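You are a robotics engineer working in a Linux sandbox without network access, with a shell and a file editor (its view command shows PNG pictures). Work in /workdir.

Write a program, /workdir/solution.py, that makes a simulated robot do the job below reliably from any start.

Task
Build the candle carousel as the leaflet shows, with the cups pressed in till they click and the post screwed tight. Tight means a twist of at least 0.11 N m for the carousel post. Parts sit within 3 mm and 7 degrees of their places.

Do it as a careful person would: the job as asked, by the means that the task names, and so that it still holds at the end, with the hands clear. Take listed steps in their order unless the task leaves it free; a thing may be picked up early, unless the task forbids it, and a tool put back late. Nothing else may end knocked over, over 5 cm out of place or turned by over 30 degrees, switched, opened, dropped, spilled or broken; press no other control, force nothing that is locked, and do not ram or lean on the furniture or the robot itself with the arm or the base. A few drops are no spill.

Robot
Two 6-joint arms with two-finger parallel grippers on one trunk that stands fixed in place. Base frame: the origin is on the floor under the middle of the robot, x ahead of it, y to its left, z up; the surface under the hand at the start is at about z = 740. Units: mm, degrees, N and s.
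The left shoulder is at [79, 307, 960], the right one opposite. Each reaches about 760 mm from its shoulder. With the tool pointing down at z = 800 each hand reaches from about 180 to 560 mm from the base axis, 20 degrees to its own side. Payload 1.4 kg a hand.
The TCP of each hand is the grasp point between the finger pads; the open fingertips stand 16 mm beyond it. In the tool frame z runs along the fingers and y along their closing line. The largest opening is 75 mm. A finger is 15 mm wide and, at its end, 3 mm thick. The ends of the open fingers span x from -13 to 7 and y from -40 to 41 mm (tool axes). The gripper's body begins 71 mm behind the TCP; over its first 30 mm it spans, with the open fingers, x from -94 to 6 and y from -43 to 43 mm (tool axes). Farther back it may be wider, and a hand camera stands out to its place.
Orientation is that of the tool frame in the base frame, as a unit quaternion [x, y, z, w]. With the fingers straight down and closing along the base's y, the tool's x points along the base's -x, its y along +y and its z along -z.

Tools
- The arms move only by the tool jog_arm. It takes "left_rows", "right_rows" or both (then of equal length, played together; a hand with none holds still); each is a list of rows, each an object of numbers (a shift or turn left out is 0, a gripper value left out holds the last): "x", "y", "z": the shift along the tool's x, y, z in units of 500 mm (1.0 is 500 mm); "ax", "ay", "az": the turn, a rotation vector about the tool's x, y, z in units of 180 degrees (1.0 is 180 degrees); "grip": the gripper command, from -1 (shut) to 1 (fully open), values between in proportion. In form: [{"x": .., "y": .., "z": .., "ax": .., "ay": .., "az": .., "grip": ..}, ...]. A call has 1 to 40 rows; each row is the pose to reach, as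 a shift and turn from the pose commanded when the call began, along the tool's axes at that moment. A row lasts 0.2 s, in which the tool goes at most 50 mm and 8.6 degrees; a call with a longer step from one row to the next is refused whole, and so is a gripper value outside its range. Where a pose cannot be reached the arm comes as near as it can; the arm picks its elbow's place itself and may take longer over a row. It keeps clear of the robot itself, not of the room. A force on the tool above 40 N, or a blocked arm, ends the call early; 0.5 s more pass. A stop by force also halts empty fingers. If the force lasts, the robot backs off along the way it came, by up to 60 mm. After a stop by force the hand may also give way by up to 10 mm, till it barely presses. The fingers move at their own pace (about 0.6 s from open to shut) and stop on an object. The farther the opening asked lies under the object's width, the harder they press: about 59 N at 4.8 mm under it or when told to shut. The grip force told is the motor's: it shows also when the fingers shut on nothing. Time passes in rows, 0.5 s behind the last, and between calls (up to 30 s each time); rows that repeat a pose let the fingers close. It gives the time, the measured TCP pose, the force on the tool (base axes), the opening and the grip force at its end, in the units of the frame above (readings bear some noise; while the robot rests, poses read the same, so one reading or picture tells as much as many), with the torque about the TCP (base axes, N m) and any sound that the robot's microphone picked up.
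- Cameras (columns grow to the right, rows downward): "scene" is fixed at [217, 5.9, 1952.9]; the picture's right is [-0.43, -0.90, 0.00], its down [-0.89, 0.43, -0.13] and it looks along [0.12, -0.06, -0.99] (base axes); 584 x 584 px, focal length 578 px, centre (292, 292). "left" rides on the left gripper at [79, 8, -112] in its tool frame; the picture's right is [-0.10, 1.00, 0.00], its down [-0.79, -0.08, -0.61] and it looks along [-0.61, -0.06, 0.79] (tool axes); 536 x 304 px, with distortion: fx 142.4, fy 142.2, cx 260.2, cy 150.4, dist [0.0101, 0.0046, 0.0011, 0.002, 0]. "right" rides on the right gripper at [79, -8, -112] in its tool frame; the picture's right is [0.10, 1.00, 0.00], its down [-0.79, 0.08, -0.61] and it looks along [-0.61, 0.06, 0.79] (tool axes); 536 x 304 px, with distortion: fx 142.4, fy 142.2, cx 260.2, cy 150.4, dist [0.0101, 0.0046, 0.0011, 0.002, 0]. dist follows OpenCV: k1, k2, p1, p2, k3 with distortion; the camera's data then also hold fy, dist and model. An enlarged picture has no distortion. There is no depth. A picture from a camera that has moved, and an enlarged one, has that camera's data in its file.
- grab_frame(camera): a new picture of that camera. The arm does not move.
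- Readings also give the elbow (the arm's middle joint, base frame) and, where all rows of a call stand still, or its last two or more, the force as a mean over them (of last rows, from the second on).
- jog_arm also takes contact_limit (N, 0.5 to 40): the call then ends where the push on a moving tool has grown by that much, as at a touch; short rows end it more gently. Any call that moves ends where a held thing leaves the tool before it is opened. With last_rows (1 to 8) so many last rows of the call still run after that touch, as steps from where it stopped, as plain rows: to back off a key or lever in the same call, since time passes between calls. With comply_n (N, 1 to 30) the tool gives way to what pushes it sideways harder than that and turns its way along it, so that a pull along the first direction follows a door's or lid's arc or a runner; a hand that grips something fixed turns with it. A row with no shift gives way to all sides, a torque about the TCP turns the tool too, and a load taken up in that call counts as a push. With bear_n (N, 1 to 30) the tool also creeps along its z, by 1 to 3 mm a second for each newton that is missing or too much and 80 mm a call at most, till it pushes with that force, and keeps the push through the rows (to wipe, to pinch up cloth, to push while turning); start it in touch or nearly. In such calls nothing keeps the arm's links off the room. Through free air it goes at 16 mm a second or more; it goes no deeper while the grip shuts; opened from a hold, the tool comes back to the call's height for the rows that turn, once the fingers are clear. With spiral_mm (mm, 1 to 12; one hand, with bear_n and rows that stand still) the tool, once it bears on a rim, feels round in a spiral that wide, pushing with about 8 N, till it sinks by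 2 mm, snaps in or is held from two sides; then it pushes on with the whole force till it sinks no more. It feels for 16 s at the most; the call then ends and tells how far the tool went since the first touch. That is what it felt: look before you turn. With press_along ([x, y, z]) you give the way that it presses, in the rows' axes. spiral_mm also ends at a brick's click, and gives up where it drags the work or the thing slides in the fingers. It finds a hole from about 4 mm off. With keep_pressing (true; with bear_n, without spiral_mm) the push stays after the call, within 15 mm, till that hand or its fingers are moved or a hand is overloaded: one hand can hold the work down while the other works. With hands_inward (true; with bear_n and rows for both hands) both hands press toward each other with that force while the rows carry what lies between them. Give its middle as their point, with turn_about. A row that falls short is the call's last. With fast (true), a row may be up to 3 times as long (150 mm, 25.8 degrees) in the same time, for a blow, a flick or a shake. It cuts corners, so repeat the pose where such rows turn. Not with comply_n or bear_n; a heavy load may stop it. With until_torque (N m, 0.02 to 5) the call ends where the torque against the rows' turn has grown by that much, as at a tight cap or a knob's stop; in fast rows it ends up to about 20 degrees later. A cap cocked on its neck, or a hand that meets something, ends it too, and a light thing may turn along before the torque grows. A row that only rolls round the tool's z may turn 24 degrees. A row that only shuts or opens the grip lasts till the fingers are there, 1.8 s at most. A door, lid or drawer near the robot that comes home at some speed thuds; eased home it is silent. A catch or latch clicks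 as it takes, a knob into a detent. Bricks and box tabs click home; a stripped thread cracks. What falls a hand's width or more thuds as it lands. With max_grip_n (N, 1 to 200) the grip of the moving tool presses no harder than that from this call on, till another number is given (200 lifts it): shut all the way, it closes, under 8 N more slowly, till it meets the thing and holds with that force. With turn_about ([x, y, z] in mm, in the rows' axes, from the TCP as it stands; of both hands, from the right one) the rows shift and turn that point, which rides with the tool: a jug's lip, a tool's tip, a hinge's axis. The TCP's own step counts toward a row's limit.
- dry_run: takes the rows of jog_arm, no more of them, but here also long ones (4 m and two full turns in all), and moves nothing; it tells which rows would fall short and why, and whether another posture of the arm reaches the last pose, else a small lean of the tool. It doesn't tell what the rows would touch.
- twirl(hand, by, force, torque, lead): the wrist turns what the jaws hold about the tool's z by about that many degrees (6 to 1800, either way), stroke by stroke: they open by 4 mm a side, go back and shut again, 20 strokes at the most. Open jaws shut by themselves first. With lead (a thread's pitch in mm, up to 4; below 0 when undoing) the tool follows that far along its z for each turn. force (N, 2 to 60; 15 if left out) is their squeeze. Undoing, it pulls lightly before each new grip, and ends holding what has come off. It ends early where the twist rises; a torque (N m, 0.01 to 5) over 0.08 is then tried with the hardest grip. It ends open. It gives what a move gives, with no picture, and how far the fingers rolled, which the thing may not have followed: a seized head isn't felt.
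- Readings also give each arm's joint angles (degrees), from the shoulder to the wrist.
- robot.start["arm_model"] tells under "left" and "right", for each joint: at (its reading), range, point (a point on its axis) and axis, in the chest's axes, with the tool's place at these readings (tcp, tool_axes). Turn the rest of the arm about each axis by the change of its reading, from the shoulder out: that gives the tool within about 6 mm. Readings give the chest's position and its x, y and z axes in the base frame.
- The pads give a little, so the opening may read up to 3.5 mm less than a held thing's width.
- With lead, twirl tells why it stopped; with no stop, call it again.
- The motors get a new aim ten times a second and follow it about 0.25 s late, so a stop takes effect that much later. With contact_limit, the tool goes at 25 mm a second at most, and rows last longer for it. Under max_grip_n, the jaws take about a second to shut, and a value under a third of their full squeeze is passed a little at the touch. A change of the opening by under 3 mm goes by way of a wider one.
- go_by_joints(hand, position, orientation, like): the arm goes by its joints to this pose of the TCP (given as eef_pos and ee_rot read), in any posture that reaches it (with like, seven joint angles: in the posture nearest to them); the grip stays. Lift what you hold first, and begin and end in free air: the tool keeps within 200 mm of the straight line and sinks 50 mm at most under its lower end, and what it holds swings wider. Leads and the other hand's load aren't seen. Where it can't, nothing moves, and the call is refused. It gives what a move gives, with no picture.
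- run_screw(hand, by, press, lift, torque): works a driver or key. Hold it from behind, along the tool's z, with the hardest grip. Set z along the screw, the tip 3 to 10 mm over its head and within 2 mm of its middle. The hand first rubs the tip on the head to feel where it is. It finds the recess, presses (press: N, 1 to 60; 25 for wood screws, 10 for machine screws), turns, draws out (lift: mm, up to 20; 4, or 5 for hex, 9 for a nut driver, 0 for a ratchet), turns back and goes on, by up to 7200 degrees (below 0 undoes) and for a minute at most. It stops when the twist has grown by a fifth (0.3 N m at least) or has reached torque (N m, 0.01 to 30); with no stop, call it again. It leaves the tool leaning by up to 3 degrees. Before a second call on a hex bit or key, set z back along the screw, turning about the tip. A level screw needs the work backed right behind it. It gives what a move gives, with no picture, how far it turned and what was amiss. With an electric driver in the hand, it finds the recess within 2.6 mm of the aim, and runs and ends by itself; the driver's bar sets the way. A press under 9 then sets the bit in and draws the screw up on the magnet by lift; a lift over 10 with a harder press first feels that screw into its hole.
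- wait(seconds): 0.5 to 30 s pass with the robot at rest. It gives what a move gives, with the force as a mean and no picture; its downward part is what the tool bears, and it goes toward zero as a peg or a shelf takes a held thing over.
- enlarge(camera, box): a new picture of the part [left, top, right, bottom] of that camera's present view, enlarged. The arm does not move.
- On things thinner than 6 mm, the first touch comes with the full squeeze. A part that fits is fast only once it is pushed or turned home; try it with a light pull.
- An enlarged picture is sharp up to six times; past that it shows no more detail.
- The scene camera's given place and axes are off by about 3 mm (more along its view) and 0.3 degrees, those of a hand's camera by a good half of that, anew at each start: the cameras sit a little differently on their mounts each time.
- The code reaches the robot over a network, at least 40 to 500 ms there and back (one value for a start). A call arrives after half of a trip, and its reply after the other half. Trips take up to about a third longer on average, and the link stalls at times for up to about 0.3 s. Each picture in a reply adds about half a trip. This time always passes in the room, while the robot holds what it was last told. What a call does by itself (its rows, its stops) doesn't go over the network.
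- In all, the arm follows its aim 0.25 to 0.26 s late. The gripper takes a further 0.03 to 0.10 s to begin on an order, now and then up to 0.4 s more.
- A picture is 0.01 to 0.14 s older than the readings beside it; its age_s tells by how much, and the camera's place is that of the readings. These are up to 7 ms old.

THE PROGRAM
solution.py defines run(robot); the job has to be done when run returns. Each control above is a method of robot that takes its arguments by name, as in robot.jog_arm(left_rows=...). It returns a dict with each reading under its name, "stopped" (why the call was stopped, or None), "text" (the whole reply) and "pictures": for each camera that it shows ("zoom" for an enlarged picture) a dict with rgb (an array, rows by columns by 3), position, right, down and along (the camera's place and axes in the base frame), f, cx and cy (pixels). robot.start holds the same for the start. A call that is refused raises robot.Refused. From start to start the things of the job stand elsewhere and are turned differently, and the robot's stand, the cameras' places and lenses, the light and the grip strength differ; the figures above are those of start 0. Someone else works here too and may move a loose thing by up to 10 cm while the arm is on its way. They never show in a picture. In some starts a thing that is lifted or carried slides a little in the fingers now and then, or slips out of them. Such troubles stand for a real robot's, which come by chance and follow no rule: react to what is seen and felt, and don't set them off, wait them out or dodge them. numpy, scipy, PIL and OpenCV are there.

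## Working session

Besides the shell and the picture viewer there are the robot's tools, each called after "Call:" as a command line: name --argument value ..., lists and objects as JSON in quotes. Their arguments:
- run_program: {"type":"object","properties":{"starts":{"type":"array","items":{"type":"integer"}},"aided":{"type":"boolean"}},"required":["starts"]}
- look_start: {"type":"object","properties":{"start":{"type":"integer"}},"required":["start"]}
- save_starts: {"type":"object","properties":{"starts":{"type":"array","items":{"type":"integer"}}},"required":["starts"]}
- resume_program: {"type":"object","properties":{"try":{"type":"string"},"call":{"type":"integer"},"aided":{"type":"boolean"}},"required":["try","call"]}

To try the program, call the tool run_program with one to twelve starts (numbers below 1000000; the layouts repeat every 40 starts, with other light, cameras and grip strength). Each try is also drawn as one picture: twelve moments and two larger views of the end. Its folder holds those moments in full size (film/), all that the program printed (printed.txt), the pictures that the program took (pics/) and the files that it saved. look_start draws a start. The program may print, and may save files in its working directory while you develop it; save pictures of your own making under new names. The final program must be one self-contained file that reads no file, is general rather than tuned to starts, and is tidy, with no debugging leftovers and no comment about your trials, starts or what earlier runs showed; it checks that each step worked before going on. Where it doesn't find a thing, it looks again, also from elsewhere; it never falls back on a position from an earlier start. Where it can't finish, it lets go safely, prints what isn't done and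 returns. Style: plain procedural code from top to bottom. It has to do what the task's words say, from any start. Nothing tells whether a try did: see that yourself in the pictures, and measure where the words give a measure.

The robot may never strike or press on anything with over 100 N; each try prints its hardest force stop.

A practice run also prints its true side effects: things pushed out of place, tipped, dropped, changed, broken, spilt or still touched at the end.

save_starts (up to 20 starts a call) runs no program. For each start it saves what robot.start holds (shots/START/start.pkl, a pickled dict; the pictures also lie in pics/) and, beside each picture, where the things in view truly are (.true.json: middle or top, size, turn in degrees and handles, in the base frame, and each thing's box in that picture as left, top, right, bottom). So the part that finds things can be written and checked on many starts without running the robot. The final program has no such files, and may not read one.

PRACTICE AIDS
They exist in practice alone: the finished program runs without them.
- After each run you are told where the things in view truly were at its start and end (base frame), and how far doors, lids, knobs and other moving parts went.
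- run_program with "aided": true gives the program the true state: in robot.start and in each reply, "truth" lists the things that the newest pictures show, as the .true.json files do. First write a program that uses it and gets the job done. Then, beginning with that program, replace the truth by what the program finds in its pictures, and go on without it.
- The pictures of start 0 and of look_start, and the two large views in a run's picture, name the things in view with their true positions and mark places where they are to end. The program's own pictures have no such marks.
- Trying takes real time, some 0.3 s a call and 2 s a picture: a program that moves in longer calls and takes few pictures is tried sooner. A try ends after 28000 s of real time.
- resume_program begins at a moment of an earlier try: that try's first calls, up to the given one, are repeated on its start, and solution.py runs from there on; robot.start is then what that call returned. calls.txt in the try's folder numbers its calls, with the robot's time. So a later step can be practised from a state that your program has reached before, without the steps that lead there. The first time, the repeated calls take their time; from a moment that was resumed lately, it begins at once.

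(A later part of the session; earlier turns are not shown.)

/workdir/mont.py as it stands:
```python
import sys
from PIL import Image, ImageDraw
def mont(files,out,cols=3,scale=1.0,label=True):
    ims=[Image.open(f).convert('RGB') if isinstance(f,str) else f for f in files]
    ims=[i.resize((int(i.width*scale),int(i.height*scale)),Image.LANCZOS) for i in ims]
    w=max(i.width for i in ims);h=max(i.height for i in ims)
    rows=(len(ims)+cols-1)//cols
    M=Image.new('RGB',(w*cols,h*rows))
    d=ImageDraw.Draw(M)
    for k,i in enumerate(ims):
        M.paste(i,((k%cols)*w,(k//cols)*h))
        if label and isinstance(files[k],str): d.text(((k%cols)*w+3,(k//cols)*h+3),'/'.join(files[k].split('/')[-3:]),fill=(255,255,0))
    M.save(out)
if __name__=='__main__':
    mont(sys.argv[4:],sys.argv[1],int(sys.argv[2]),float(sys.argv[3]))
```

View /workdir/start0/pics/000_scene.png

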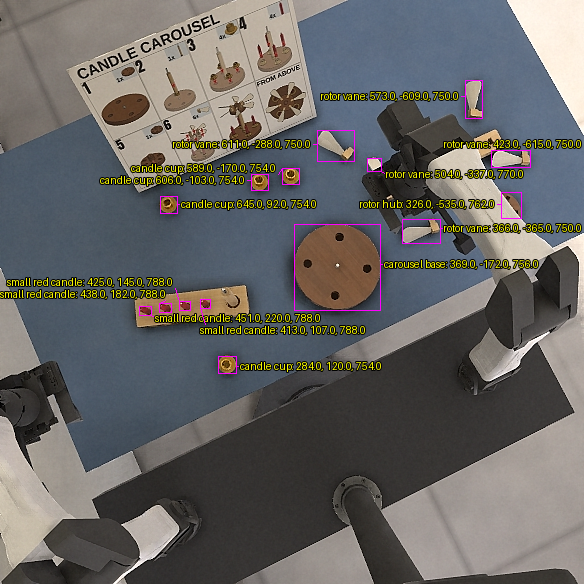

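```bash
cd /workdir && cat a1.py a4.py a5.py a8.py a9.py tr.py; ls v | head -80; python tr.py 0 3 8
```

```text
from vis0 import *
import pickle
from mont import mont
from scipy import ndimage as ni
BASE=shape([(lathe([(90,-20),(90,-0.7),(89.3,0)],96),0),(lathe([(4,0),(4,12),(3,13)],16),1)],[ring(9.2,0,24,(62*np.cos(a),62*np.sin(a))) for a in np.arange(4)*np.pi/2])
def holes(pic):
    im=cv2.GaussianBlur(pic['rgb'].astype(np.float32),(0,0),1.2)+4
    br=np.log(im[...,0]/im[...,2])>0.15
    l,n=ni.label(br);k=np.argmax(np.bincount(l.ravel())[1:])+1
    m=ni.binary_fill_holes(l==k);med=np.median(im[...,0][m])
    pic['mask']=cv2.dilate(((abs(np.log(im[...,0]/im[...,2])+0.05)<0.2)&(im.max(2)<130)&~m).astype(np.uint8),np.ones((1,1)))
    pic['mask']=cv2.dilate(cv2.morphologyEx(pic['mask'],cv2.MORPH_OPEN,np.ones((7,7))),np.ones((7,7)))
    d=ni.binary_opening(m&(im[...,0]<0.55*med),iterations=2)
    l,n=ni.label(d);out=[]
    for i in range(1,n+1):
        yx=np.argwhere(l==i);ev=np.linalg.eigvalsh(np.cov(yx.T))
        if len(yx)>80 and ev[1]<5*ev[0]: out.append(yx.mean(0)[::-1]+.5)
    return np.array(out)
if __name__=='__main__':
  res=[];ims=[]
  for s in [0,4,9]:
    D=pickle.load(open(f'runs/004_start{s}/log.pkl','rb'))
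    t=[t for t in D['start']['truth'] if 'base' in t['name']][0]
    TB=frame(rz(t['yaw']+45),[*t['centre'][:2],760])
    for i,pic in enumerate(D['log']):
        T=inv(cam(pic))@TB;h=holes(pic)
        if len(h)<3: continue
        P=ring(62,0,4);uv=proj(pic,put(T,P));sh=np.zeros(2)
        c=[hh-u for hh in h for u in uv]
        sh=min(c,key=lambda c:np.sort(np.linalg.norm(h[:,None]-uv-c,axis=2).min(1))[:3].sum()+.1*np.linalg.norm(c))
        j=np.linalg.norm(h[:,None]-uv-sh,axis=2).argmin(1)
        from scipy.optimize import least_squares
        f=lambda x:frame(Rot.from_rotvec(x[3:]).as_matrix()@T[:3,:3],T[:3,3]+x[:3])
        x=least_squares(lambda x:np.r_[(proj(pic,put(f(x),P[j]))-h).ravel(),x[3:]*10],np.zeros(6),loss='soft_l1').x
        T2,q=fit(BASE,f(x),pic,(6,6,4,4,3,3,2,2,2,2))
        Ctrue=TB@inv(T2)
        if pic['cam']=='scene': print(s,'scene',put(cam(pic),T2[:3,3])-TB[:3,3],Rot.from_matrix((cam(pic)@T2)[:3,:3]@TB[:3,:3].T).as_rotvec(degrees=True),q);continue
        h=pic['cam'];r=pic['reading'];H=frame(Rot.from_quat(r[h+'_ee_rot']).as_matrix(),r[h+'_eef_pos'])
        Ht=Ctrue@inv(cam(pic))@H
        res.append(dict(s=s,h=h,H=H,Ht=Ht,q=np.array(r[h+'_joint angles'])[[0,1,3,4,5,6]],quality=q,T=T2))
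        if i%5==0: print(s,h,res[-1]['q'].round(),Ht[:3,3]-H[:3,3],Rot.from_matrix(Ht[:3,:3]@H[:3,:3].T).as_rotvec(degrees=True),round(q,2))
        if len(ims)<2: ims.append(draw(pic,[(BASE,T2)],3).crop((350,0,1250,918)))
  pickle.dump(res,open('a1.pkl','wb'));mont(ims,'v/a.png',2)
from bund import *
from a3 import *
pics,_=pickle.load(open('a3.pkl','rb'))
p=np.array([8,6.5,18,.6,6,4,12,1.5,2,45,11.5,6,19,72,12,2.5])
def init(pic,p):
    t=pic['truth'];R=rz(t['yaw'])@rx(-76);T=inv(cam(pic))@frame(R,np.array(t['centre'])-R@[32,0,5.5])
    sh=shape(vane(p))
    return max([fit(sh,frame(T[:3,:3],T[:3,3]+[dx,dy,0]),pic,(25,20,15,10,8,6,4,3),prior=(3,.01)) for dx in(-5,0,5) for dy in (-5,0,5)],key=lambda b:b[1])
for rep in range(2):
    r=[init(pic,p) for pic in pics];k=np.argsort([-a[1] for a in r])[:18];P=[pics[i] for i in k]
    p,Ts,q=bundle(vane,p,[.5,.5,2,.2,.5,.5,.5,.5,.5,5,3,2,3,.5,3,1],P,[r[i][0] for i in k],(15,15,10,10,8,6,5,4,3,3,3),prior=(8,.05))
    print(p,q)
V=verts(vane,p);print(V.max(0)-V.min(0),V.min(0),V.max(0))
for pic,T in list(zip(P,Ts))[:8]: W=cam(pic)@T;print(Rot.from_matrix(W[:3,:3]).as_euler('ZYX',degrees=True),pic['truth']['yaw'],put(W,V)[:,2].min())
mont([draw(pic,[(shape(vane(p),step=.3),T)],1) for pic,T in list(zip(P,Ts))[:12:2]],'v/a.png',3,.8)
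import bund
m0=bund.measure
def m1(*a):
    r=m0(*a);k=r[1]|(r[0][:,12]<2);return [x[k] for x in r]
bund.measure=m1
p[[9,10,15]]=35,12,2.2
p,Ts,q=bundle(vane,p,[.5,.5,2,.2,.5,.5,.5,.5,.5,5,3,2,3,.5,3,1],P,Ts,(15,15,10,10,8,6,5,4,3,3,3,3,3),prior=(8,.05))
print(p,q);V=verts(vane,p);print(V.max(0)-V.min(0),V.min(0),V.max(0))
print(np.mean([Rot.from_matrix((cam(pic)@T)[:3,:3]).as_euler('ZYX',degrees=True) for pic,T in zip(P,Ts)],0))
from bund import *
import pickle
from mont import mont
L=[l for s in [15,3,8,2,14] for l in pickle.load(open(f'runs/005_start{s}/log.pkl','rb'))['log']]
def hub(p):
    R,h,r,H,c,s,a,b=p
    return [(lathe([(R,-h),(R,0)],48),0),(lathe([(r,0),(r,H-c),(r-c,H)],24),0)],[(rect(a,b,0)+[s,0,0])@rz(60*i).T for i in range(6)]
def cup(p):
    r,H,c,R,t,r2,z2,r3,d,ri=p
    return [(lathe([(r,0),(r,H-c),(r-c,H)],24),0),(lathe([(R,0),(R,-t),(r2,-z2)],32),0),(lathe([(r3,-z2),(r3,-d)],24),0)],[ring(ri,H,24)]
def base(p):
    R,h,c,r,H,s,rh=p
    return [(lathe([(R,-h),(R,-c),(R-c,0)],96),0),(lathe([(r,0),(r,H-.7),(r-.7,H)],16),1)],[ring(rh,0,24,(s*np.cos(a),s*np.sin(a))) for a in np.arange(4)*np.pi/2]
out=[]
for name,fn,p,sig,z,yaws in [('hub',hub,[44,18,11,26,3,32,7.5,5],[.01,2,1,2,1,2,1,1],758,[0,30]),('cup',cup,[10,15,.5,18,1,11,5,7.5,13,6.8],[1,2,.3,.01,.5,2,2,1,2,1],753,[0]),('base',base,[90,20,.7,4,13,62,9.2],[.01,2,.5,1,1,1,1],760,[45])]:
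    p=np.array(p,float);sh=pshape(fn,p);r=[]
    pics=[l for l in L if name in l['tag']]
    for pic in pics:
        t=pic['truth']
        r.append(max([fit(sh,inv(cam(pic))@frame(rz(t['yaw']+y),[t['centre'][0]+dx,t['centre'][1]+dy,z]),pic,(40,25,20,15,10,8,6,4,3),prior=(3,.003)) for y in yaws for dx in(-4,4) for dy in(-4,4)],key=lambda b:b[1]))
    k=[i for i in np.argsort([-a[1] for a in r])[:{'hub':4,'cup':8,'base':3}[name]]];P=[pics[i] for i in k]
    p,Ts,q=bundle(fn,p,sig,P,[r[i][0] for i in k],(15,12,10,10,8,6,5,4,3,3,3),prior=(8,.005))
    print(name,p,q,[round(Rot.from_matrix((cam(pic)@T)[:3,:3]).as_euler('ZYX',degrees=True)[0]-pic['truth']['yaw']) for pic,T in zip(P,Ts)])
    out+=[draw(pic,[(pshape(fn,p,step=.3),T)],1) for pic,T in list(zip(P,Ts))[:{'hub':2,'cup':3,'base':1}[name]]]
mont(out,'v/a.png',3,.8)
from bund import *
from a7 import box
import pickle
from mont import mont
L=pickle.load(open('runs/006_start3/log.pkl','rb'))['log']
def HH(pic): r=pic['reading'];return frame(Rot.from_quat(r['right_ee_rot']).as_matrix(),r['right_eef_pos'])
def fingers(w):
    F=np.vstack([box(-6,4.5,0,2.5,16,16),box(-13,6.5,0,6,0,0),box(-70,5,5,27,-60,-60)])
    return [(F*[1,s,1]+[0,s*w/2,0],0) for s in(1,-1)]
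P=[l for l in L if l['tag']=='f'];print([p['reading']['right_grip_width'] for p in P])
out=[draw(p,[(shape(fingers(p['reading']['right_grip_width']),step=.3),inv(cam(p))@HH(p))],1) for p in [P[0],P[1],P[4],P[5],P[7],P[11]]]
mont(out,'v/a.png',3)
def rack(p):
    x0,x1,b,h,z0,zc,zt,rt,xp,rp,zp,rpin,zpin=p
    S=[(box(x0,x1,-b,b,0,h),0)]
    for i in range(4): S.append((lathe([(6.5,h),(6.5,zc),(rt,zt)],16)+[40*i,0,0],0));S.append((lathe([(.8,zt),(.8,89)],6)+[40*i,0,0],0))
    S.append((lathe([(rp,h),(rp,zp-2),(rp-2,zp)],24)+[xp,0,0],0));S.append((lathe([(rpin,zp),(rpin,zpin-1.5),(rpin-1.5,zpin)],12)+[xp,0,0],0))
    return S
p=np.array([-20,205,28,26,8,72,82,1.5,175,10,168,3,200.]);pics=[];Ts=[]
for s in [3,8,2,14]:
    LL=pickle.load(open(f'runs/005_start{s}/log.pkl','rb'))['log'];C=[t for t in LL[0]['truth'] if 'red' in t['name']]
    a=np.array(C[0]['centre']);u=np.array(C[3]['centre'])-a;W=frame(rz(np.degrees(np.arctan2(u[1],u[0]))),[a[0],a[1],740])
    for pic in LL[1:3 if s in(3,8) else 2]:
        T=inv(cam(pic))@W;sh=pshape(rack,p)
        if pic is LL[1]: T,q=max([fit(sh,frame(T[:3,:3],T[:3,3]+[dx,dy,0]),pic,(20,15,10,8,6,4,3),prior=(3,.002)) for dx in(-5,0,5) for dy in (-5,0,5)],key=lambda b:b[1])
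        else: T=Ts[-1]
        pics.append(pic);Ts.append(T)
p,Ts,q=bundle(rack,p,[5,5,5,5,1,5,5,1,5,2,20,1,20],pics,Ts,(40,30,30,20,20,15,12,10,10,8,6,5,4,3,3,3),prior=(1,.002));print(p,q)
mont([draw(pic,[(pshape(rack,p,step=.3),T)],1) for pic,T in list(zip(pics,Ts))[:4]]+[Image.fromarray(l['rgb']) for l in L[-2:]],'v/b.png',3,.9)
from bund import *
from a7 import box
import pickle,bund
from mont import mont
def HH(pic): r=pic['reading'];h=pic['cam'];return frame(Rot.from_quat(r[h+'_ee_rot']).as_matrix(),r[h+'_eef_pos'])
L=pickle.load(open('runs/006_start3/log.pkl','rb'))['log']
P=[l for l in L if l['tag']=='f'][:6]
for s in (0,4,9):
    LL=pickle.load(open(f'runs/004_start{s}/log.pkl','rb'))['log'];P+=[LL[i] for i in (2,7,26,30)]
def fingers(p,w=75):
    zt,xt,t0,z1,x1,t1,z2,x2,t2,i2,i1,i0,xb,xm=p
    A=np.vstack([box(xb,xt,i0,t0,zt,zt),box(xb-2,x1,i0,t0+.5,zt-2,zt-2),box(xm,x1,i1,t1,z1,z1)])
    B=np.vstack([box(xm,x1,i1,t1,z1,z1),box(-60,x2,i2,t2,z2,z2)])
    return [(F*[1,s,1]+[0,s*w/2,0],0) for s in(1,-1) for F in(A,B)]
p=np.array([16,4.5,2.5,-8,6.5,8,-55,5.5,25,4,0.3,0,-6,-20.])
sig=[1e-3,1,1,5,.3,3,1e-3,.5,5,2,1,1,2,5]
m=len(p);p0=p.copy()
groups={};gi=[groups.setdefault((id(p_['reading'].get('x')),k//4 if k>=6 and 0 else (0 if k<6 else 1+(k-6)//2)),len(groups)) for k,p_ in enumerate(P)]
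off=np.zeros((len(groups),3))
def TT(k): return frame(None,off[gi[k]])@inv(cam(P[k]))@HH(P[k])
for reach in (20,20,15,12,10,8,6,5,4,3,3,2,2):
    Js=[];ds=[];ws=[]
    for k,pic in enumerate(P):
        w=pic['reading'][pic['cam']+'_grip_width'];fn=lambda p:fingers(p,w)
        sh=pshape(fn,p);V=verts(fn,p);dV=np.array([(verts(fn,p+np.eye(m)[j]*1e-3)-V)/1e-3 for j in range(m)]);T=TT(k)
        r=measure(sh,T,pic,reach);E,sil,X,uv,n,d,g=[x[r[1]&(r[0][:,2]>-45)&(abs(r[0][:,5])>.3)|(r[1]&(r[0][:,2]>12))] for x in r]
        gX=np.c_[n,-np.sum(n*X[:,:2],1)/X[:,2]]*pic['f']/X[:,2:]
        J=np.zeros((len(E),m+off.size));J[:,m+3*gi[k]:m+3*gi[k]+3]=gX
        dP=dV[:,E[:,15].astype(int)]*(1-E[:,17:18])+dV[:,E[:,16].astype(int)]*E[:,17:18]
        J[:,:m]=np.einsum('kni,ni->nk',dP,gX@T[:3,:3]);Js.append(J);ds.append(d);ws.append(np.clip(g/4,0,1)**2*E[:,14])
    J=np.vstack(Js);d=np.concatenate(ds);w0=np.concatenate(ws);x=np.zeros(J.shape[1]);Lm=np.r_[np.array(sig)**-2.,np.ones(off.size)/2]*reach**2/4
    for it in range(4):
        w=w0/(1+((d-J@x)/(reach/3))**2);x=np.linalg.solve(J.T@(J*w[:,None])+np.diag(Lm),J.T@(w*d)+Lm*np.r_[p0-p,-off.ravel()])
    p=p+x[:m]*(1 if reach<15 else 0);off+=x[m:].reshape(-1,3)
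print(p,np.mean(abs(d)<1));print(off)
for k in range(len(P)):
    if k==0 or gi[k]!=gi[k-1]: print(P[k]['cam'],(inv(HH(P[k]))@cam(P[k]))[:3,3],inv(TT(k))[:3,3])
mont([draw(P[k],[(pshape(lambda p:fingers(p,P[k]['reading'][P[k]['cam']+'_grip_width']),p,step=.3),TT(k))],1) for k in (1,5,4,6,8,16)],'v/a.png',3)
# hand-picked points
def back(s,uv,z):
    pic=pickle.load(open(f'shots/{s}/start.pkl','rb'))['pictures']['scene'];C=cam(pic);d=C[:3,:3]@np.r_[(np.array(uv)-292)/pic['f'],1];return C[:3,3]+d*(z-C[2,3])/d[2]
for z in (860,880,900): print(z,[back(0,uv,z) for uv in[(93,497),(486,306),(574,411)]],[back(2,uv,z) for uv in [(70,322),(28,469)]],[back(6,uv,z) for uv in [(258,425),(99,484),(127,149)]])
print('leaflet',back(0,(139,193),740),back(0,(316,118),740),back(2,(314,194),740),back(2,(481,249),740))
for z in (1000,1010,1020): print(back(0,(68,69),z),back(2,(342,82),z),back(2,(533,140),z))
import json,sys
for s in sys.argv[1:]:
    T={}
    for c in ['scene','left','right']:
        for t in json.load(open(f'shots/{s}/pics/000_{c}.true.json'))['things']:
            T[(t['name'],tuple(t['centre']))]=t
    print('start',s, json.load(open(f'shots/{s}/pics/000_scene.json'))['position'])
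    by={}
    for k,t in T.items(): by.setdefault(t['name'],[]).append(t)
    for n,l in by.items():
        print('  ',n,l[0]['size'],' '.join('(%d,%d,%d y%d t%d)'%(*t['centre'],t['yaw'],t['tilt']) for t in l))
a.png
b.png
start 0 [217.0, 5.9, 1952.9]
   carousel base [180.0, 180.0, 33.0] (369,-172,756 y15 t0)
   small red candle [13.0, 13.0, 81.0] (451,220,788 y-109 t0) (438,182,788 y-109 t0) (425,145,788 y-109 t0) (413,107,788 y-109 t0)
   rotor hub [88.0, 88.0, 44.0] (326,-535,762 y-116 t0)
   rotor vane [80.0, 32.0, 35.0] (504,-337,770 y0 t3) (423,-615,750 y62 t76) (554,-455,750 y-167 t76) (611,-288,750 y26 t76) (366,-365,750 y78 t76) (573,-609,750 y-29 t76)
   candle cup [36.0, 36.0, 28.0] (284,120,754 y-8 t0) (606,-103,754 y-114 t0) (645,92,754 y111 t0) (589,-170,754 y166 t0)
start 3 [141.1, -869.6, 1407.7]
   carousel base [180.0, 180.0, 33.0] (496,-19,756 y11 t0)
   small red candle [13.0, 13.0, 81.0] (538,381,788 y-68 t0) (553,344,788 y-68 t0) (568,306,788 y-68 t0) (583,269,788 y-68 t0)
   rotor hub [88.0, 88.0, 44.0] (356,-396,762 y51 t0)
   rotor vane [80.0, 32.0, 35.0] (591,-444,750 y-128 t76) (298,-12,750 y153 t76) (584,-343,750 y-176 t76) (322,-94,750 y60 t76) (315,-188,750 y-3 t76) (530,-198,750 y106 t76)
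   candle cup [36.0, 36.0, 28.0] (439,164,754 y-5 t0) (431,322,754 y-162 t0) (317,260,754 y-91 t0) (401,428,754 y31 t0)
start 8 [-63.7, -786.2, 1235.3]
   carousel base [180.0, 180.0, 33.0] (448,-1,756 y-89 t0)
   small red candle [13.0, 13.0, 81.0] (488,333,788 y-92 t0) (486,293,788 y-92 t0) (484,253,788 y-92 t0) (482,213,788 y-92 t0)
   rotor hub [88.0, 88.0, 44.0] (269,-196,762 y163 t0)
   rotor vane [80.0, 32.0, 35.0] (352,-408,750 y-64 t76) (440,-196,763 y-160 t35) (563,-145,750 y-43 t76) (539,-334,750 y-127 t76) (551,-410,750 y-4 t76) (280,-77,750 y67 t76)
   candle cup [36.0, 36.0, 28.0] (388,279,754 y-83 t0) (376,140,754 y111 t0) (429,482,754 y28 t0) (576,258,754 y88 t0)
```

```bash
cd /workdir && cat a3.py bund.py a7.py; rm -f a3.pkl a6.pkl; python tr.py $(seq 0 19) | cut -c1-260; python mont.py v/a.png 4 0.8 $(for i in 1 2 3 4 5 6 7 8 9 10 11 12; do echo shots/$i/pics/000_scene.png; done)
```

```text
from vis0 import *
import pickle
from mont import mont
def vane(p):
    a,b,h,bev,pa,pb,pd,ch,cz,pitch,zc,w0,w1,L,r,t=p
    block=np.vstack([rect(a-bev,b-bev,0),rect(a,b-bev,bev),rect(a-bev,b,bev),rect(a,b-bev,h-bev),rect(a-bev,b,h-bev),rect(a-bev,b-bev,h)])
    peg=np.vstack([rect(pa,pb,0),rect(pa,pb,-pd+cz),rect(pa-ch,pb-ch,-pd)])
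    an=np.radians([0,22,44,66,88,105]);o=np.vstack([[a,w0],np.c_[L-r+r*np.cos(an),w1-r+r*np.sin(an)]])
    o=np.vstack([o,o*[1,-1]])
    blade=np.vstack([np.c_[o,np.full(len(o),s*t/2)] for s in(1,-1)])@rx(pitch).T+[0,0,zc]
    return [(block,0),(peg,0),(blade,1)]
P0=np.array([8,6.5,17,.6,6,4,12,1.5,2,42,9,6.5,21,72,12,3.])
if __name__=='__main__':
    pics=[l for s in [15,3,8,2,14] for l in pickle.load(open(f'runs/005_start{s}/log.pkl','rb'))['log'] if 'vane' in l['tag'] and l['truth']['tilt']==76]
    out=[];Ts=[]
    for pic in pics:
        t=pic['truth'];best=[]
        for pitch in (42,-42):
            p=P0.copy();p[9]=pitch;sh=shape(vane(p))
            for roll in (76,-76):
                R=rz(t['yaw'])@rx(roll);T=inv(cam(pic))@frame(R,np.array(t['centre'])-R@[32,0,5.5])
                T,q=fit(sh,T,pic,(50,40,30,20,15,10,8,6,4,3),prior=(3,.03))
                best.append((q,pitch,roll,T))
        q,pitch,roll,T=max(best,key=lambda b:b[0]);print(round(q,2),pitch,roll,end=' | ')
        Ts.append((q,pitch,roll,T))
    pickle.dump((pics,Ts),open('a3.pkl','wb'))
    for i in np.argsort([-t[0] for t in Ts])[:6]:
        p=P0.copy();p[9]=Ts[i][1];out.append(draw(pics[i],[(shape(vane(p),step=.3),Ts[i][3])],1))
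    mont(out,'v/a.png',3)
from vis0 import *
def pshape(fn,p,step=0.8):
    r=fn(p);solids,marks=r if isinstance(r,tuple) else (r,[])
    E=[];planes=[];off=0
    def add(a,b,n1,n2,k,sharp,i,j):
        L=np.linalg.norm(b-a);n=max(1,int(round(L/step)))
        for t in (np.arange(n)+.5)/n: E.append(np.r_[a+t*(b-a),(b-a)/L,n1,n2,k,sharp,L/n,i,j,t])
    for k,(pts,col) in enumerate(solids):
        h=ConvexHull(pts);planes.append(np.unique(np.round(h.equations,5),axis=0))
        for i,(s,nb) in enumerate(zip(h.simplices,h.neighbors)):
            for m,j in enumerate(nb):
                c=h.equations[i,:3]@h.equations[j,:3]
                if j>i and c<0.99999:
                    ia,ib=np.delete(s,m);add(pts[ia],pts[ib],h.equations[i,:3],h.equations[j,:3],k,c<0.6,off+ia,off+ib)
        off+=len(pts)
    for loop in marks:
        for i in range(len(loop)): j=(i+1)%len(loop);add(loop[i],loop[j],[0,0,1],[0,0,1],-1,1,off+i,off+j)
        off+=len(loop)
    return dict(E=np.array(E),planes=planes)
def verts(fn,p):
    r=fn(p);solids,marks=r if isinstance(r,tuple) else (r,[])
    return np.vstack([s[0] for s in solids]+list(marks))
def bundle(fn,p,sig,pics,Ts,reaches,prior=(3,.02),priorT=None):
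    p=p.copy();Ts=list(Ts);m=len(p);N=m+6*len(pics);p0=p.copy();T0=list(Ts)
    for reach in reaches:
        sh=pshape(fn,p);V=verts(fn,p);dV=np.array([(verts(fn,p+np.eye(m)[k]*1e-3)-V)/1e-3 for k in range(m)])
        Js=[];ds=[];ws=[];qs=[]
        for k,(pic,T) in enumerate(zip(pics,Ts)):
            E,sil,X,uv,n,d,g=measure(sh,T,pic,reach)
            gX=np.c_[n,-np.sum(n*X[:,:2],1)/X[:,2]]*pic['f']/X[:,2:]
            J=np.zeros((len(E),N));J[:,m+6*k:m+6*k+6]=np.c_[gX,np.cross(X-T[:3,3],gX)]
            dP=dV[:,E[:,15].astype(int)]*(1-E[:,17:18])+dV[:,E[:,16].astype(int)]*E[:,17:18]
            J[:,:m]=np.einsum('kni,ni->nk',dP,gX@T[:3,:3])
            Js.append(J);ds.append(d);ws.append(np.clip(g/6,0,1)**2*E[:,14]);qs.append(np.mean(((abs(d)<1.5)&(g>1.5))[sil]))
        J=np.vstack(Js);d=np.concatenate(ds);w0=np.concatenate(ws);x=np.zeros(N)
        L=np.r_[np.array(sig,float)**-2,np.tile([prior[0]**-2.]*3+[prior[1]**-2.]*3,len(pics))]*reach**2*3
        x0=np.r_[p0-p,np.concatenate([np.r_[a[:3,3]-b[:3,3],Rot.from_matrix(a[:3,:3]@b[:3,:3].T).as_rotvec()] for a,b in zip(T0,Ts)])]
        for it in range(4):
            w=w0/(1+((d-J@x)/(reach/3))**2)
            x=np.linalg.solve(J.T@(J*w[:,None])+np.diag(L),J.T@(w*d)+L*x0)
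        p+=x[:m]
        Ts=[frame(Rot.from_rotvec(y[3:]).as_matrix()@T[:3,:3],T[:3,3]+y[:3]) for T,y in zip(Ts,x[m:].reshape(-1,6))]
    return p,Ts,np.array(qs)
from vis0 import *
import pickle
from mont import mont
def box(x0,x1,y0,y1,z0,z1): return np.array([[x,y,z] for x in(x0,x1) for y in(y0,y1) for z in(z0,z1)],float)
def gripper(w):
    S=[]
    F=np.vstack([box(-6,4,0,2.5,16,16),box(-14,6.5,0,8,0,0),box(-75,6.5,0,25,-62,-62)])
    for s in(1,-1): S.append((F*[1,s,1]+[0,s*w/2,0],0))
    S.append((box(-94,6,-43,43,-101,-71),0))
    S.append((lathe([(30,-200),(30,-101)],16)+[-44,0,0],0))
    S.append((box(-20,79,-14,-2,-140,-128),0))
    S.append((box(-12,12,-12,12,-28,-4)@ry(-38).T+[79,-8,-112.7],0))
    return S
if __name__=='__main__':
    A=pickle.load(open('a6.pkl','rb'))
    for p,T,w in A: print(w,inv(T)[:3,3])
    mont([draw(p,[(shape(gripper(w),step=.4),T)],1) for p,T,w in A[:9]],'v/a.png',3)
start 0 [217.0, 5.9, 1952.9]
   carousel base [180.0, 180.0, 33.0] (369,-172,756 y15 t0)
   small red candle [13.0, 13.0, 81.0] (451,220,788 y-109 t0) (438,182,788 y-109 t0) (425,145,788 y-109 t0) (413,107,788 y-109 t0)
   rotor hub [88.0, 88.0, 44.0] (326,-535,762 y-116 t0)
   rotor vane [80.0, 32.0, 35.0] (504,-337,770 y0 t3) (423,-615,750 y62 t76) (554,-455,750 y-167 t76) (611,-288,750 y26 t76) (366,-365,750 y78 t76) (573,-609,750 y-29 t76)
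   candle cup [36.0, 36.0, 28.0] (284,120,754 y-8 t0) (606,-103,754 y-114 t0) (645,92,754 y111 t0) (589,-170,754 y166 t0)
start 1 [-37.5, 332.2, 1707.1]
   carousel base [180.0, 180.0, 33.0] (519,-109,756 y-90 t0)
   small red candle [13.0, 13.0, 81.0] (529,286,788 y-86 t0) (532,246,788 y-86 t0) (534,206,788 y-86 t0) (537,166,788 y-86 t0)
   rotor hub [88.0, 88.0, 44.0] (355,-152,762 y81 t0)
   rotor vane [80.0, 32.0, 35.0] (587,-273,750 y140 t76) (629,-374,750 y122 t76) (564,-581,750 y-125 t76) (460,-531,750 y75 t76) (444,-402,750 y164 t76) (366,-468,750 y179 t76)
   candle cup [36.0, 36.0, 28.0] (412,120,754 y161 t0) (545,40,754 y89 t0) (660,207,754 y-144 t0) (661,53,754 y-143 t0)
start 2 [118.8, -67.6, 2206.3]
   carousel base [180.0, 180.0, 33.0] (533,-10,756 y138 t0)
   small red candle [13.0, 13.0, 81.0] (570,358,788 y-88 t0) (571,318,788 y-88 t0) (573,278,788 y-88 t0) (574,238,788 y-88 t0)
   rotor hub [88.0, 88.0, 44.0] (382,-216,762 y-94 t0)
   rotor vane [80.0, 32.0, 35.0] (612,-206,750 y78 t76) (590,-409,750 y87 t76) (362,-114,750 y-98 t76) (572,-328,770 y6 t3) (427,-419,750 y139 t76) (468,-305,750 y76 t76)
   candle cup [36.0, 36.0, 28.0] (370,196,754 y149 t0) (336,302,754 y-107 t0) (483,331,754 y146 t0) (342,407,754 y-126 t0)
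start 3 [141.1, -869.6, 1407.7]
   carousel base [180.0, 180.0, 33.0] (496,-19,756 y11 t0)
   small red candle [13.0, 13.0, 81.0] (538,381,788 y-68 t0) (553,344,788 y-68 t0) (568,306,788 y-68 t0) (583,269,788 y-68 t0)
   rotor hub [88.0, 88.0, 44.0] (356,-396,762 y51 t0)
   rotor vane [80.0, 32.0, 35.0] (591,-444,750 y-128 t76) (298,-12,750 y153 t76) (584,-343,750 y-176 t76) (322,-94,750 y60 t76) (315,-188,750 y-3 t76) (530,-198,750 y106 t76)
   candle cup [36.0, 36.0, 28.0] (439,164,754 y-5 t0) (431,322,754 y-162 t0) (317,260,754 y-91 t0) (401,428,754 y31 t0)
start 4 [19.1, 81.2, 1891.9]
   carousel base [180.0, 180.0, 33.0] (407,-97,756 y-149 t0)
   small red candle [13.0, 13.0, 81.0] (443,262,788 y-102 t0) (435,223,788 y-102 t0) (427,184,788 y-102 t0) (419,145,788 y-102 t0)
   rotor hub [88.0, 88.0, 44.0] (258,-343,762 y-159 t0)
   rotor vane [80.0, 32.0, 35.0] (290,-470,750 y-137 t76) (203,-10,750 y106 t76) (479,-313,750 y160 t76) (377,-630,750 y-94 t76) (481,-424,750 y77 t76) (404,-541,770 y-3 t3)
   candle cup [36.0, 36.0, 28.0] (275,188,754 y147 t0) (523,263,754 y-32 t0) (432,396,754 y-126 t0) (242,-214,754 y119 t0)
start 5 [94.1, 446.6, 1718.8]
   carousel base [180.0, 180.0, 33.0] (475,-22,756 y97 t0)
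   small red candle [13.0, 13.0, 81.0] (554,312,788 y-105 t0) (544,273,788 y-105 t0) (533,234,788 y-105 t0) (523,196,788 y-105 t0)
   rotor hub [88.0, 88.0, 44.0] (432,-245,762 y88 t0)
   rotor vane [80.0, 32.0, 35.0] (428,-368,750 y-57 t76) (658,-44,750 y-53 t76) (619,-243,750 y-127 t76) (552,-375,770 y0 t3) (435,-451,750 y141 t76) (586,-526,750 y-111 t76)
   candle cup [36.0, 36.0, 28.0] (630,309,754 y133 t0) (423,365,754 y5 t0) (590,386,754 y32 t0) (333,98,754 y-122 t0)
start 6 [20.0, -833.9, 1637.3]
   carousel base [180.0, 180.0, 33.0] (405,-140,756 y-51 t0)
   small red candle [13.0, 13.0, 81.0] (554,213,788 y-91 t0) (553,173,788 y-91 t0) (552,133,788 y-91 t0) (551,93,788 y-91 t0)
   rotor hub [88.0, 88.0, 44.0] (336,-355,762 y-89 t0)
   rotor vane [80.0, 32.0, 35.0] (453,-325,770 y0 t3) (522,-398,750 y40 t76) (525,-487,750 y144 t76) (343,-580,750 y122 t76) (274,-462,750 y-9 t76) (500,-629,750 y-3 t76)
   candle cup [36.0, 36.0, 28.0] (253,279,754 y117 t0) (443,266,754 y-100 t0) (382,289,754 y-165 t0) (240,42,754 y-89 t0)
start 7 [214.3, 6.3, 1946.4]
   carousel base [180.0, 180.0, 33.0] (522,-61,756 y0 t0)
   small red candle [13.0, 13.0, 81.0] (493,254,788 y-94 t0) (490,214,788 y-94 t0) (488,174,788 y-94 t0) (485,134,788 y-94 t0)
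   rotor hub [88.0, 88.0, 44.0] (332,-371,762 y-73 t0)
   rotor vane [80.0, 32.0, 35.0] (632,-253,750 y118 t76) (522,-256,750 y-103 t76) (533,-613,750 y-40 t76) (415,-522,750 y170 t76) (633,-445,750 y-40 t76) (633,-553,750 y43 t76)
   candle cup [36.0, 36.0, 28.0] (324,244,754 y45 t0) (409,154,754 y168 t0) (372,-234,754 y-2 t0) (580,288,754 y132 t0)
start 8 [-63.7, -786.2, 1235.3]
   carousel base [180.0, 180.0, 33.0] (448,-1,756 y-89 t0)
   small red candle [13.0, 13.0, 81.0] (488,333,788 y-92 t0) (486,293,788 y-92 t0) (484,253,788 y-92 t0) (482,213,788 y-92 t0)
   rotor hub [88.0, 88.0, 44.0] (269,-196,762 y163 t0)
   rotor vane [80.0, 32.0, 35.0] (352,-408,750 y-64 t76) (440,-196,763 y-160 t35) (563,-145,750 y-43 t76) (539,-334,750 y-127 t76) (551,-410,750 y-4 t76) (280,-77,750 y67 t76)
   candle cup [36.0, 36.0, 28.0] (388,279,754 y-83 t0) (376,140,754 y111 t0) (429,482,754 y28 t0) (576,258,754 y88 t0)
start 9 [-150.8, 338.1, 1705.4]
   carousel base [180.0, 180.0, 33.0] (411,-81,756 y-111 t0)
   small red candle [13.0, 13.0, 81.0] (423,278,788 y-99 t0) (417,238,788 y-99 t0) (411,198,788 y-99 t0) (405,159,788 y-99 t0)
   rotor hub [88.0, 88.0, 44.0] (233,-299,762 y-100 t0)
   rotor vane [80.0, 32.0, 35.0] (371,-232,750 y-23 t76) (295,-431,750 y-104 t76) (528,-480,750 y12 t76) (362,-496,750 y101 t76) (518,-589,750 y-154 t76) (552,-259,750 y74 t76)
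   candle cup [36.0, 36.0, 28.0] (590,232,754 y93 t0) (500,151,754 y97 t0) (220,-135,754 y-94 t0) (508,79,754 y145 t0)
start 10 [143.7, 150.6, 2159.4]
   carousel base [180.0, 180.0, 33.0] (515,-123,756 y-91 t0)
   small red candle [13.0, 13.0, 81.0] (548,276,788 y-104 t0) (538,237,788 y-104 t0) (529,199,788 y-104 t0) (519,160,788 y-104 t0)
   rotor hub [88.0, 88.0, 44.0] (424,-341,762 y1 t0)
   rotor vane [80.0, 32.0, 35.0] (637,24,750 y-21 t76) (638,-137,750 y74 t76) (463,-556,750 y-43 t76) (438,-465,750 y-54 t76) (609,-382,750 y-151 t76) (564,-577,750 y-14 t76)
   candle cup [36.0, 36.0, 28.0] (411,62,754 y-93 t0) (359,-180,754 y100 t0) (327,54,754 y4 t0) (381,276,754 y131 t0)
start 11 [101.1, -805.2, 1521.5]
   carousel base [180.0, 180.0, 33.0] (441,66,756 y-17 t0)
   small red candle [13.0, 13.0, 81.0] (455,458,788 y-91 t0) (454,418,788 y-91 t0) (453,378,788 y-91 t0) (453,338,788 y-91 t0)
   rotor hub [88.0, 88.0, 44.0] (369,-126,762 y144 t0)
   rotor vane [80.0, 32.0, 35.0] (591,104,750 y57 t76) (545,-459,750 y-58 t76) (547,-137,750 y-100 t76) (607,-233,750 y-55 t76) (385,-261,750 y53 t76) (549,-318,750 y-61 t76)
   candle cup [36.0, 36.0, 28.0] (283,114,754 y-6 t0) (574,450,754 y35 t0) (260,42,754 y-117 t0) (523,298,754 y-1 t0)
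start 12 [229.9, 7.6, 1878.6]
   carousel base [180.0, 180.0, 33.0] (389,17,756 y-172 t0)
   small red candle [13.0, 13.0, 81.0] (510,360,788 y-90 t0) (510,320,788 y-90 t0) (510,280,788 y-90 t0) (510,240,788 y-90 t0)
   rotor hub [88.0, 88.0, 44.0] (363,-231,762 y-165 t0)
   rotor vane [80.0, 32.0, 35.0] (607,-44,750 y38 t76) (393,-458,750 y-90 t76) (569,-166,750 y82 t76) (508,-306,753 y101 t15) (607,-270,750 y-9 t76) (530,-423,750 y102 t76)
   candle cup [36.0, 36.0, 28.0] (545,86,754 y109 t0) (591,395,754 y-97 t0) (387,367,754 y92 t0) (669,260,754 y59 t0)
start 13 [132.6, -104.3, 1960.8]
   carousel base [180.0, 180.0, 33.0] (488,-104,756 y-171 t0)
   small red candle [13.0, 13.0, 81.0] (420,232,788 y-105 t0) (410,193,788 y-105 t0) (399,155,788 y-105 t0) (388,116,788 y-105 t0)
   rotor hub [88.0, 88.0, 44.0] (301,-247,762 y30 t0)
   rotor vane [80.0, 32.0, 35.0] (248,-64,750 y-120 t76) (319,-98,750 y111 t76) (468,-595,750 y16 t76) (365,-512,750 y-122 t76) (231,-364,750 y74 t76) (561,-435,750 y-91 t76)
   candle cup [36.0, 36.0, 28.0] (222,224,754 y121 t0) (507,183,754 y74 t0) (536,322,754 y154 t0) (529,97,754 y-138 t0)
start 14 [-23.1, -1013.7, 2265.1]
   carousel base [180.0, 180.0, 33.0] (414,33,756 y-74 t0)
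   small red candle [13.0, 13.0, 81.0] (562,373,788 y-96 t0) (557,334,788 y-96 t0) (553,294,788 y-96 t0) (549,254,788 y-96 t0)
   rotor hub [88.0, 88.0, 44.0] (372,-218,762 y162 t0)
   rotor vane [80.0, 32.0, 35.0] (613,-212,751 y119 t144) (394,-417,750 y-169 t76) (623,-67,750 y-35 t76) (637,-418,750 y-95 t76) (420,-334,750 y-33 t76) (485,-456,750 y-98 t76)
   candle cup [36.0, 36.0, 28.0] (362,345,754 y-110 t0) (384,226,754 y-111 t0) (725,259,754 y122 t0) (450,434,754 y74 t0)
start 15 [36.6, -1031.9, 1325.0]
   carousel base [180.0, 180.0, 33.0] (405,-68,756 y7 t0)
   small red candle [13.0, 13.0, 81.0] (325,257,788 y-80 t0) (332,218,788 y-80 t0) (339,179,788 y-80 t0) (347,139,788 y-80 t0)
   rotor hub [88.0, 88.0, 44.0] (209,-241,762 y-24 t0)
   rotor vane [80.0, 32.0, 35.0] (227,-411,750 y144 t76) (509,-376,750 y-67 t76) (364,-235,750 y48 t76) (343,-582,750 y-5 t76) (251,-488,750 y-171 t76) (500,-494,750 y-64 t76)
   candle cup [36.0, 36.0, 28.0] (174,369,754 y0 t0) (223,285,754 y85 t0) (241,156,754 y77 t0) (190,3,754 y92 t0)
start 16 [-351.9, -1900.8, 2064.1]
   carousel base [180.0, 180.0, 33.0] (358,5,756 y91 t0)
   small red candle [13.0, 13.0, 81.0] (427,338,788 y-88 t0) (429,298,788 y-88 t0) (430,258,788 y-88 t0) (431,218,788 y-88 t0)
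   rotor hub [88.0, 88.0, 44.0] (230,-296,762 y-93 t0)
   rotor vane [80.0, 32.0, 35.0] (253,-398,750 y-17 t76) (353,-555,750 y-153 t76) (408,-399,750 y-121 t76) (489,-394,750 y48 t76) (509,-319,750 y-29 t76) (379,-466,770 y-4 t3)
   candle cup [36.0, 36.0, 28.0] (274,242,754 y135 t0) (490,78,754 y32 t0) (188,193,754 y-176 t0) (251,-155,754 y53 t0)
start 17 [119.8, 557.8, 1768.9]
   carousel base [180.0, 180.0, 33.0] (594,56,756 y-83 t0)
   small red candle [13.0, 13.0, 81.0] (498,402,788 y-114 t0) (482,365,788 y-114 t0) (466,329,788 y-114 t0) (450,292,788 y-114 t0)
   rotor hub [88.0, 88.0, 44.0] (394,-86,762 y24 t0)
   rotor vane [80.0, 32.0, 35.0] (423,67,750 y144 t76) (529,-444,750 y122 t76) (630,-108,750 y75 t76) (648,-334,750 y-90 t76) (577,-251,750 y-113 t76) (421,-251,750 y-73 t76)
   candle cup [36.0, 36.0, 28.0] (317,45,754 y-118 t0) (637,327,754 y126 t0) (691,495,754 y89 t0) (329,300,754 y-27 t0)
start 18 [252.7, -888.9, 1401.0]
   carousel base [180.0, 180.0, 33.0] (488,-84,756 y5 t0)
   small red candle [13.0, 13.0, 81.0] (571,254,788 y-101 t0) (563,215,788 y-101 t0) (555,176,788 y-101 t0) (548,137,788 y-101 t0)
   rotor hub [88.0, 88.0, 44.0] (423,-247,762 y-79 t0)
   rotor vane [80.0, 32.0, 35.0] (382,-364,750 y-81 t76) (483,-410,750 y101 t76) (462,-516,750 y-145 t76) (603,-367,750 y-162 t76) (617,-462,750 y97 t76) (655,-211,750 y-2 t76)
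   candle cup [36.0, 36.0, 28.0] (482,365,754 y131 t0) (313,335,754 y85 t0) (635,-19,754 y-44 t0) (320,70,754 y-7 t0)
start 19 [-183.7, -1109.4, 1633.0]
   carousel base [180.0, 180.0, 33.0] (413,-74,756 y-93 t0)
   small red candle [13.0, 13.0, 81.0] (440,334,788 y-88 t0) (442,294,788 y-88 t0) (444,254,788 y-88 t0) (446,214,788 y-88 t0)
   rotor hub [88.0, 88.0, 44.0] (271,-253,762 y-44 t0)
   rotor vane [80.0, 32.0, 35.0] (549,-356,750 y-21 t76) (386,59,750 y163 t76) (324,-400,750 y-167 t76) (545,-139,750 y58 t76) (401,-559,750 y142 t76) (552,-404,750 y-22 t76)
   candle cup [36.0, 36.0, 28.0] (349,364,754 y-160 t0) (357,248,754 y-92 t0) (225,237,754 y64 t0) (233,-50,754 y-2 t0)
```

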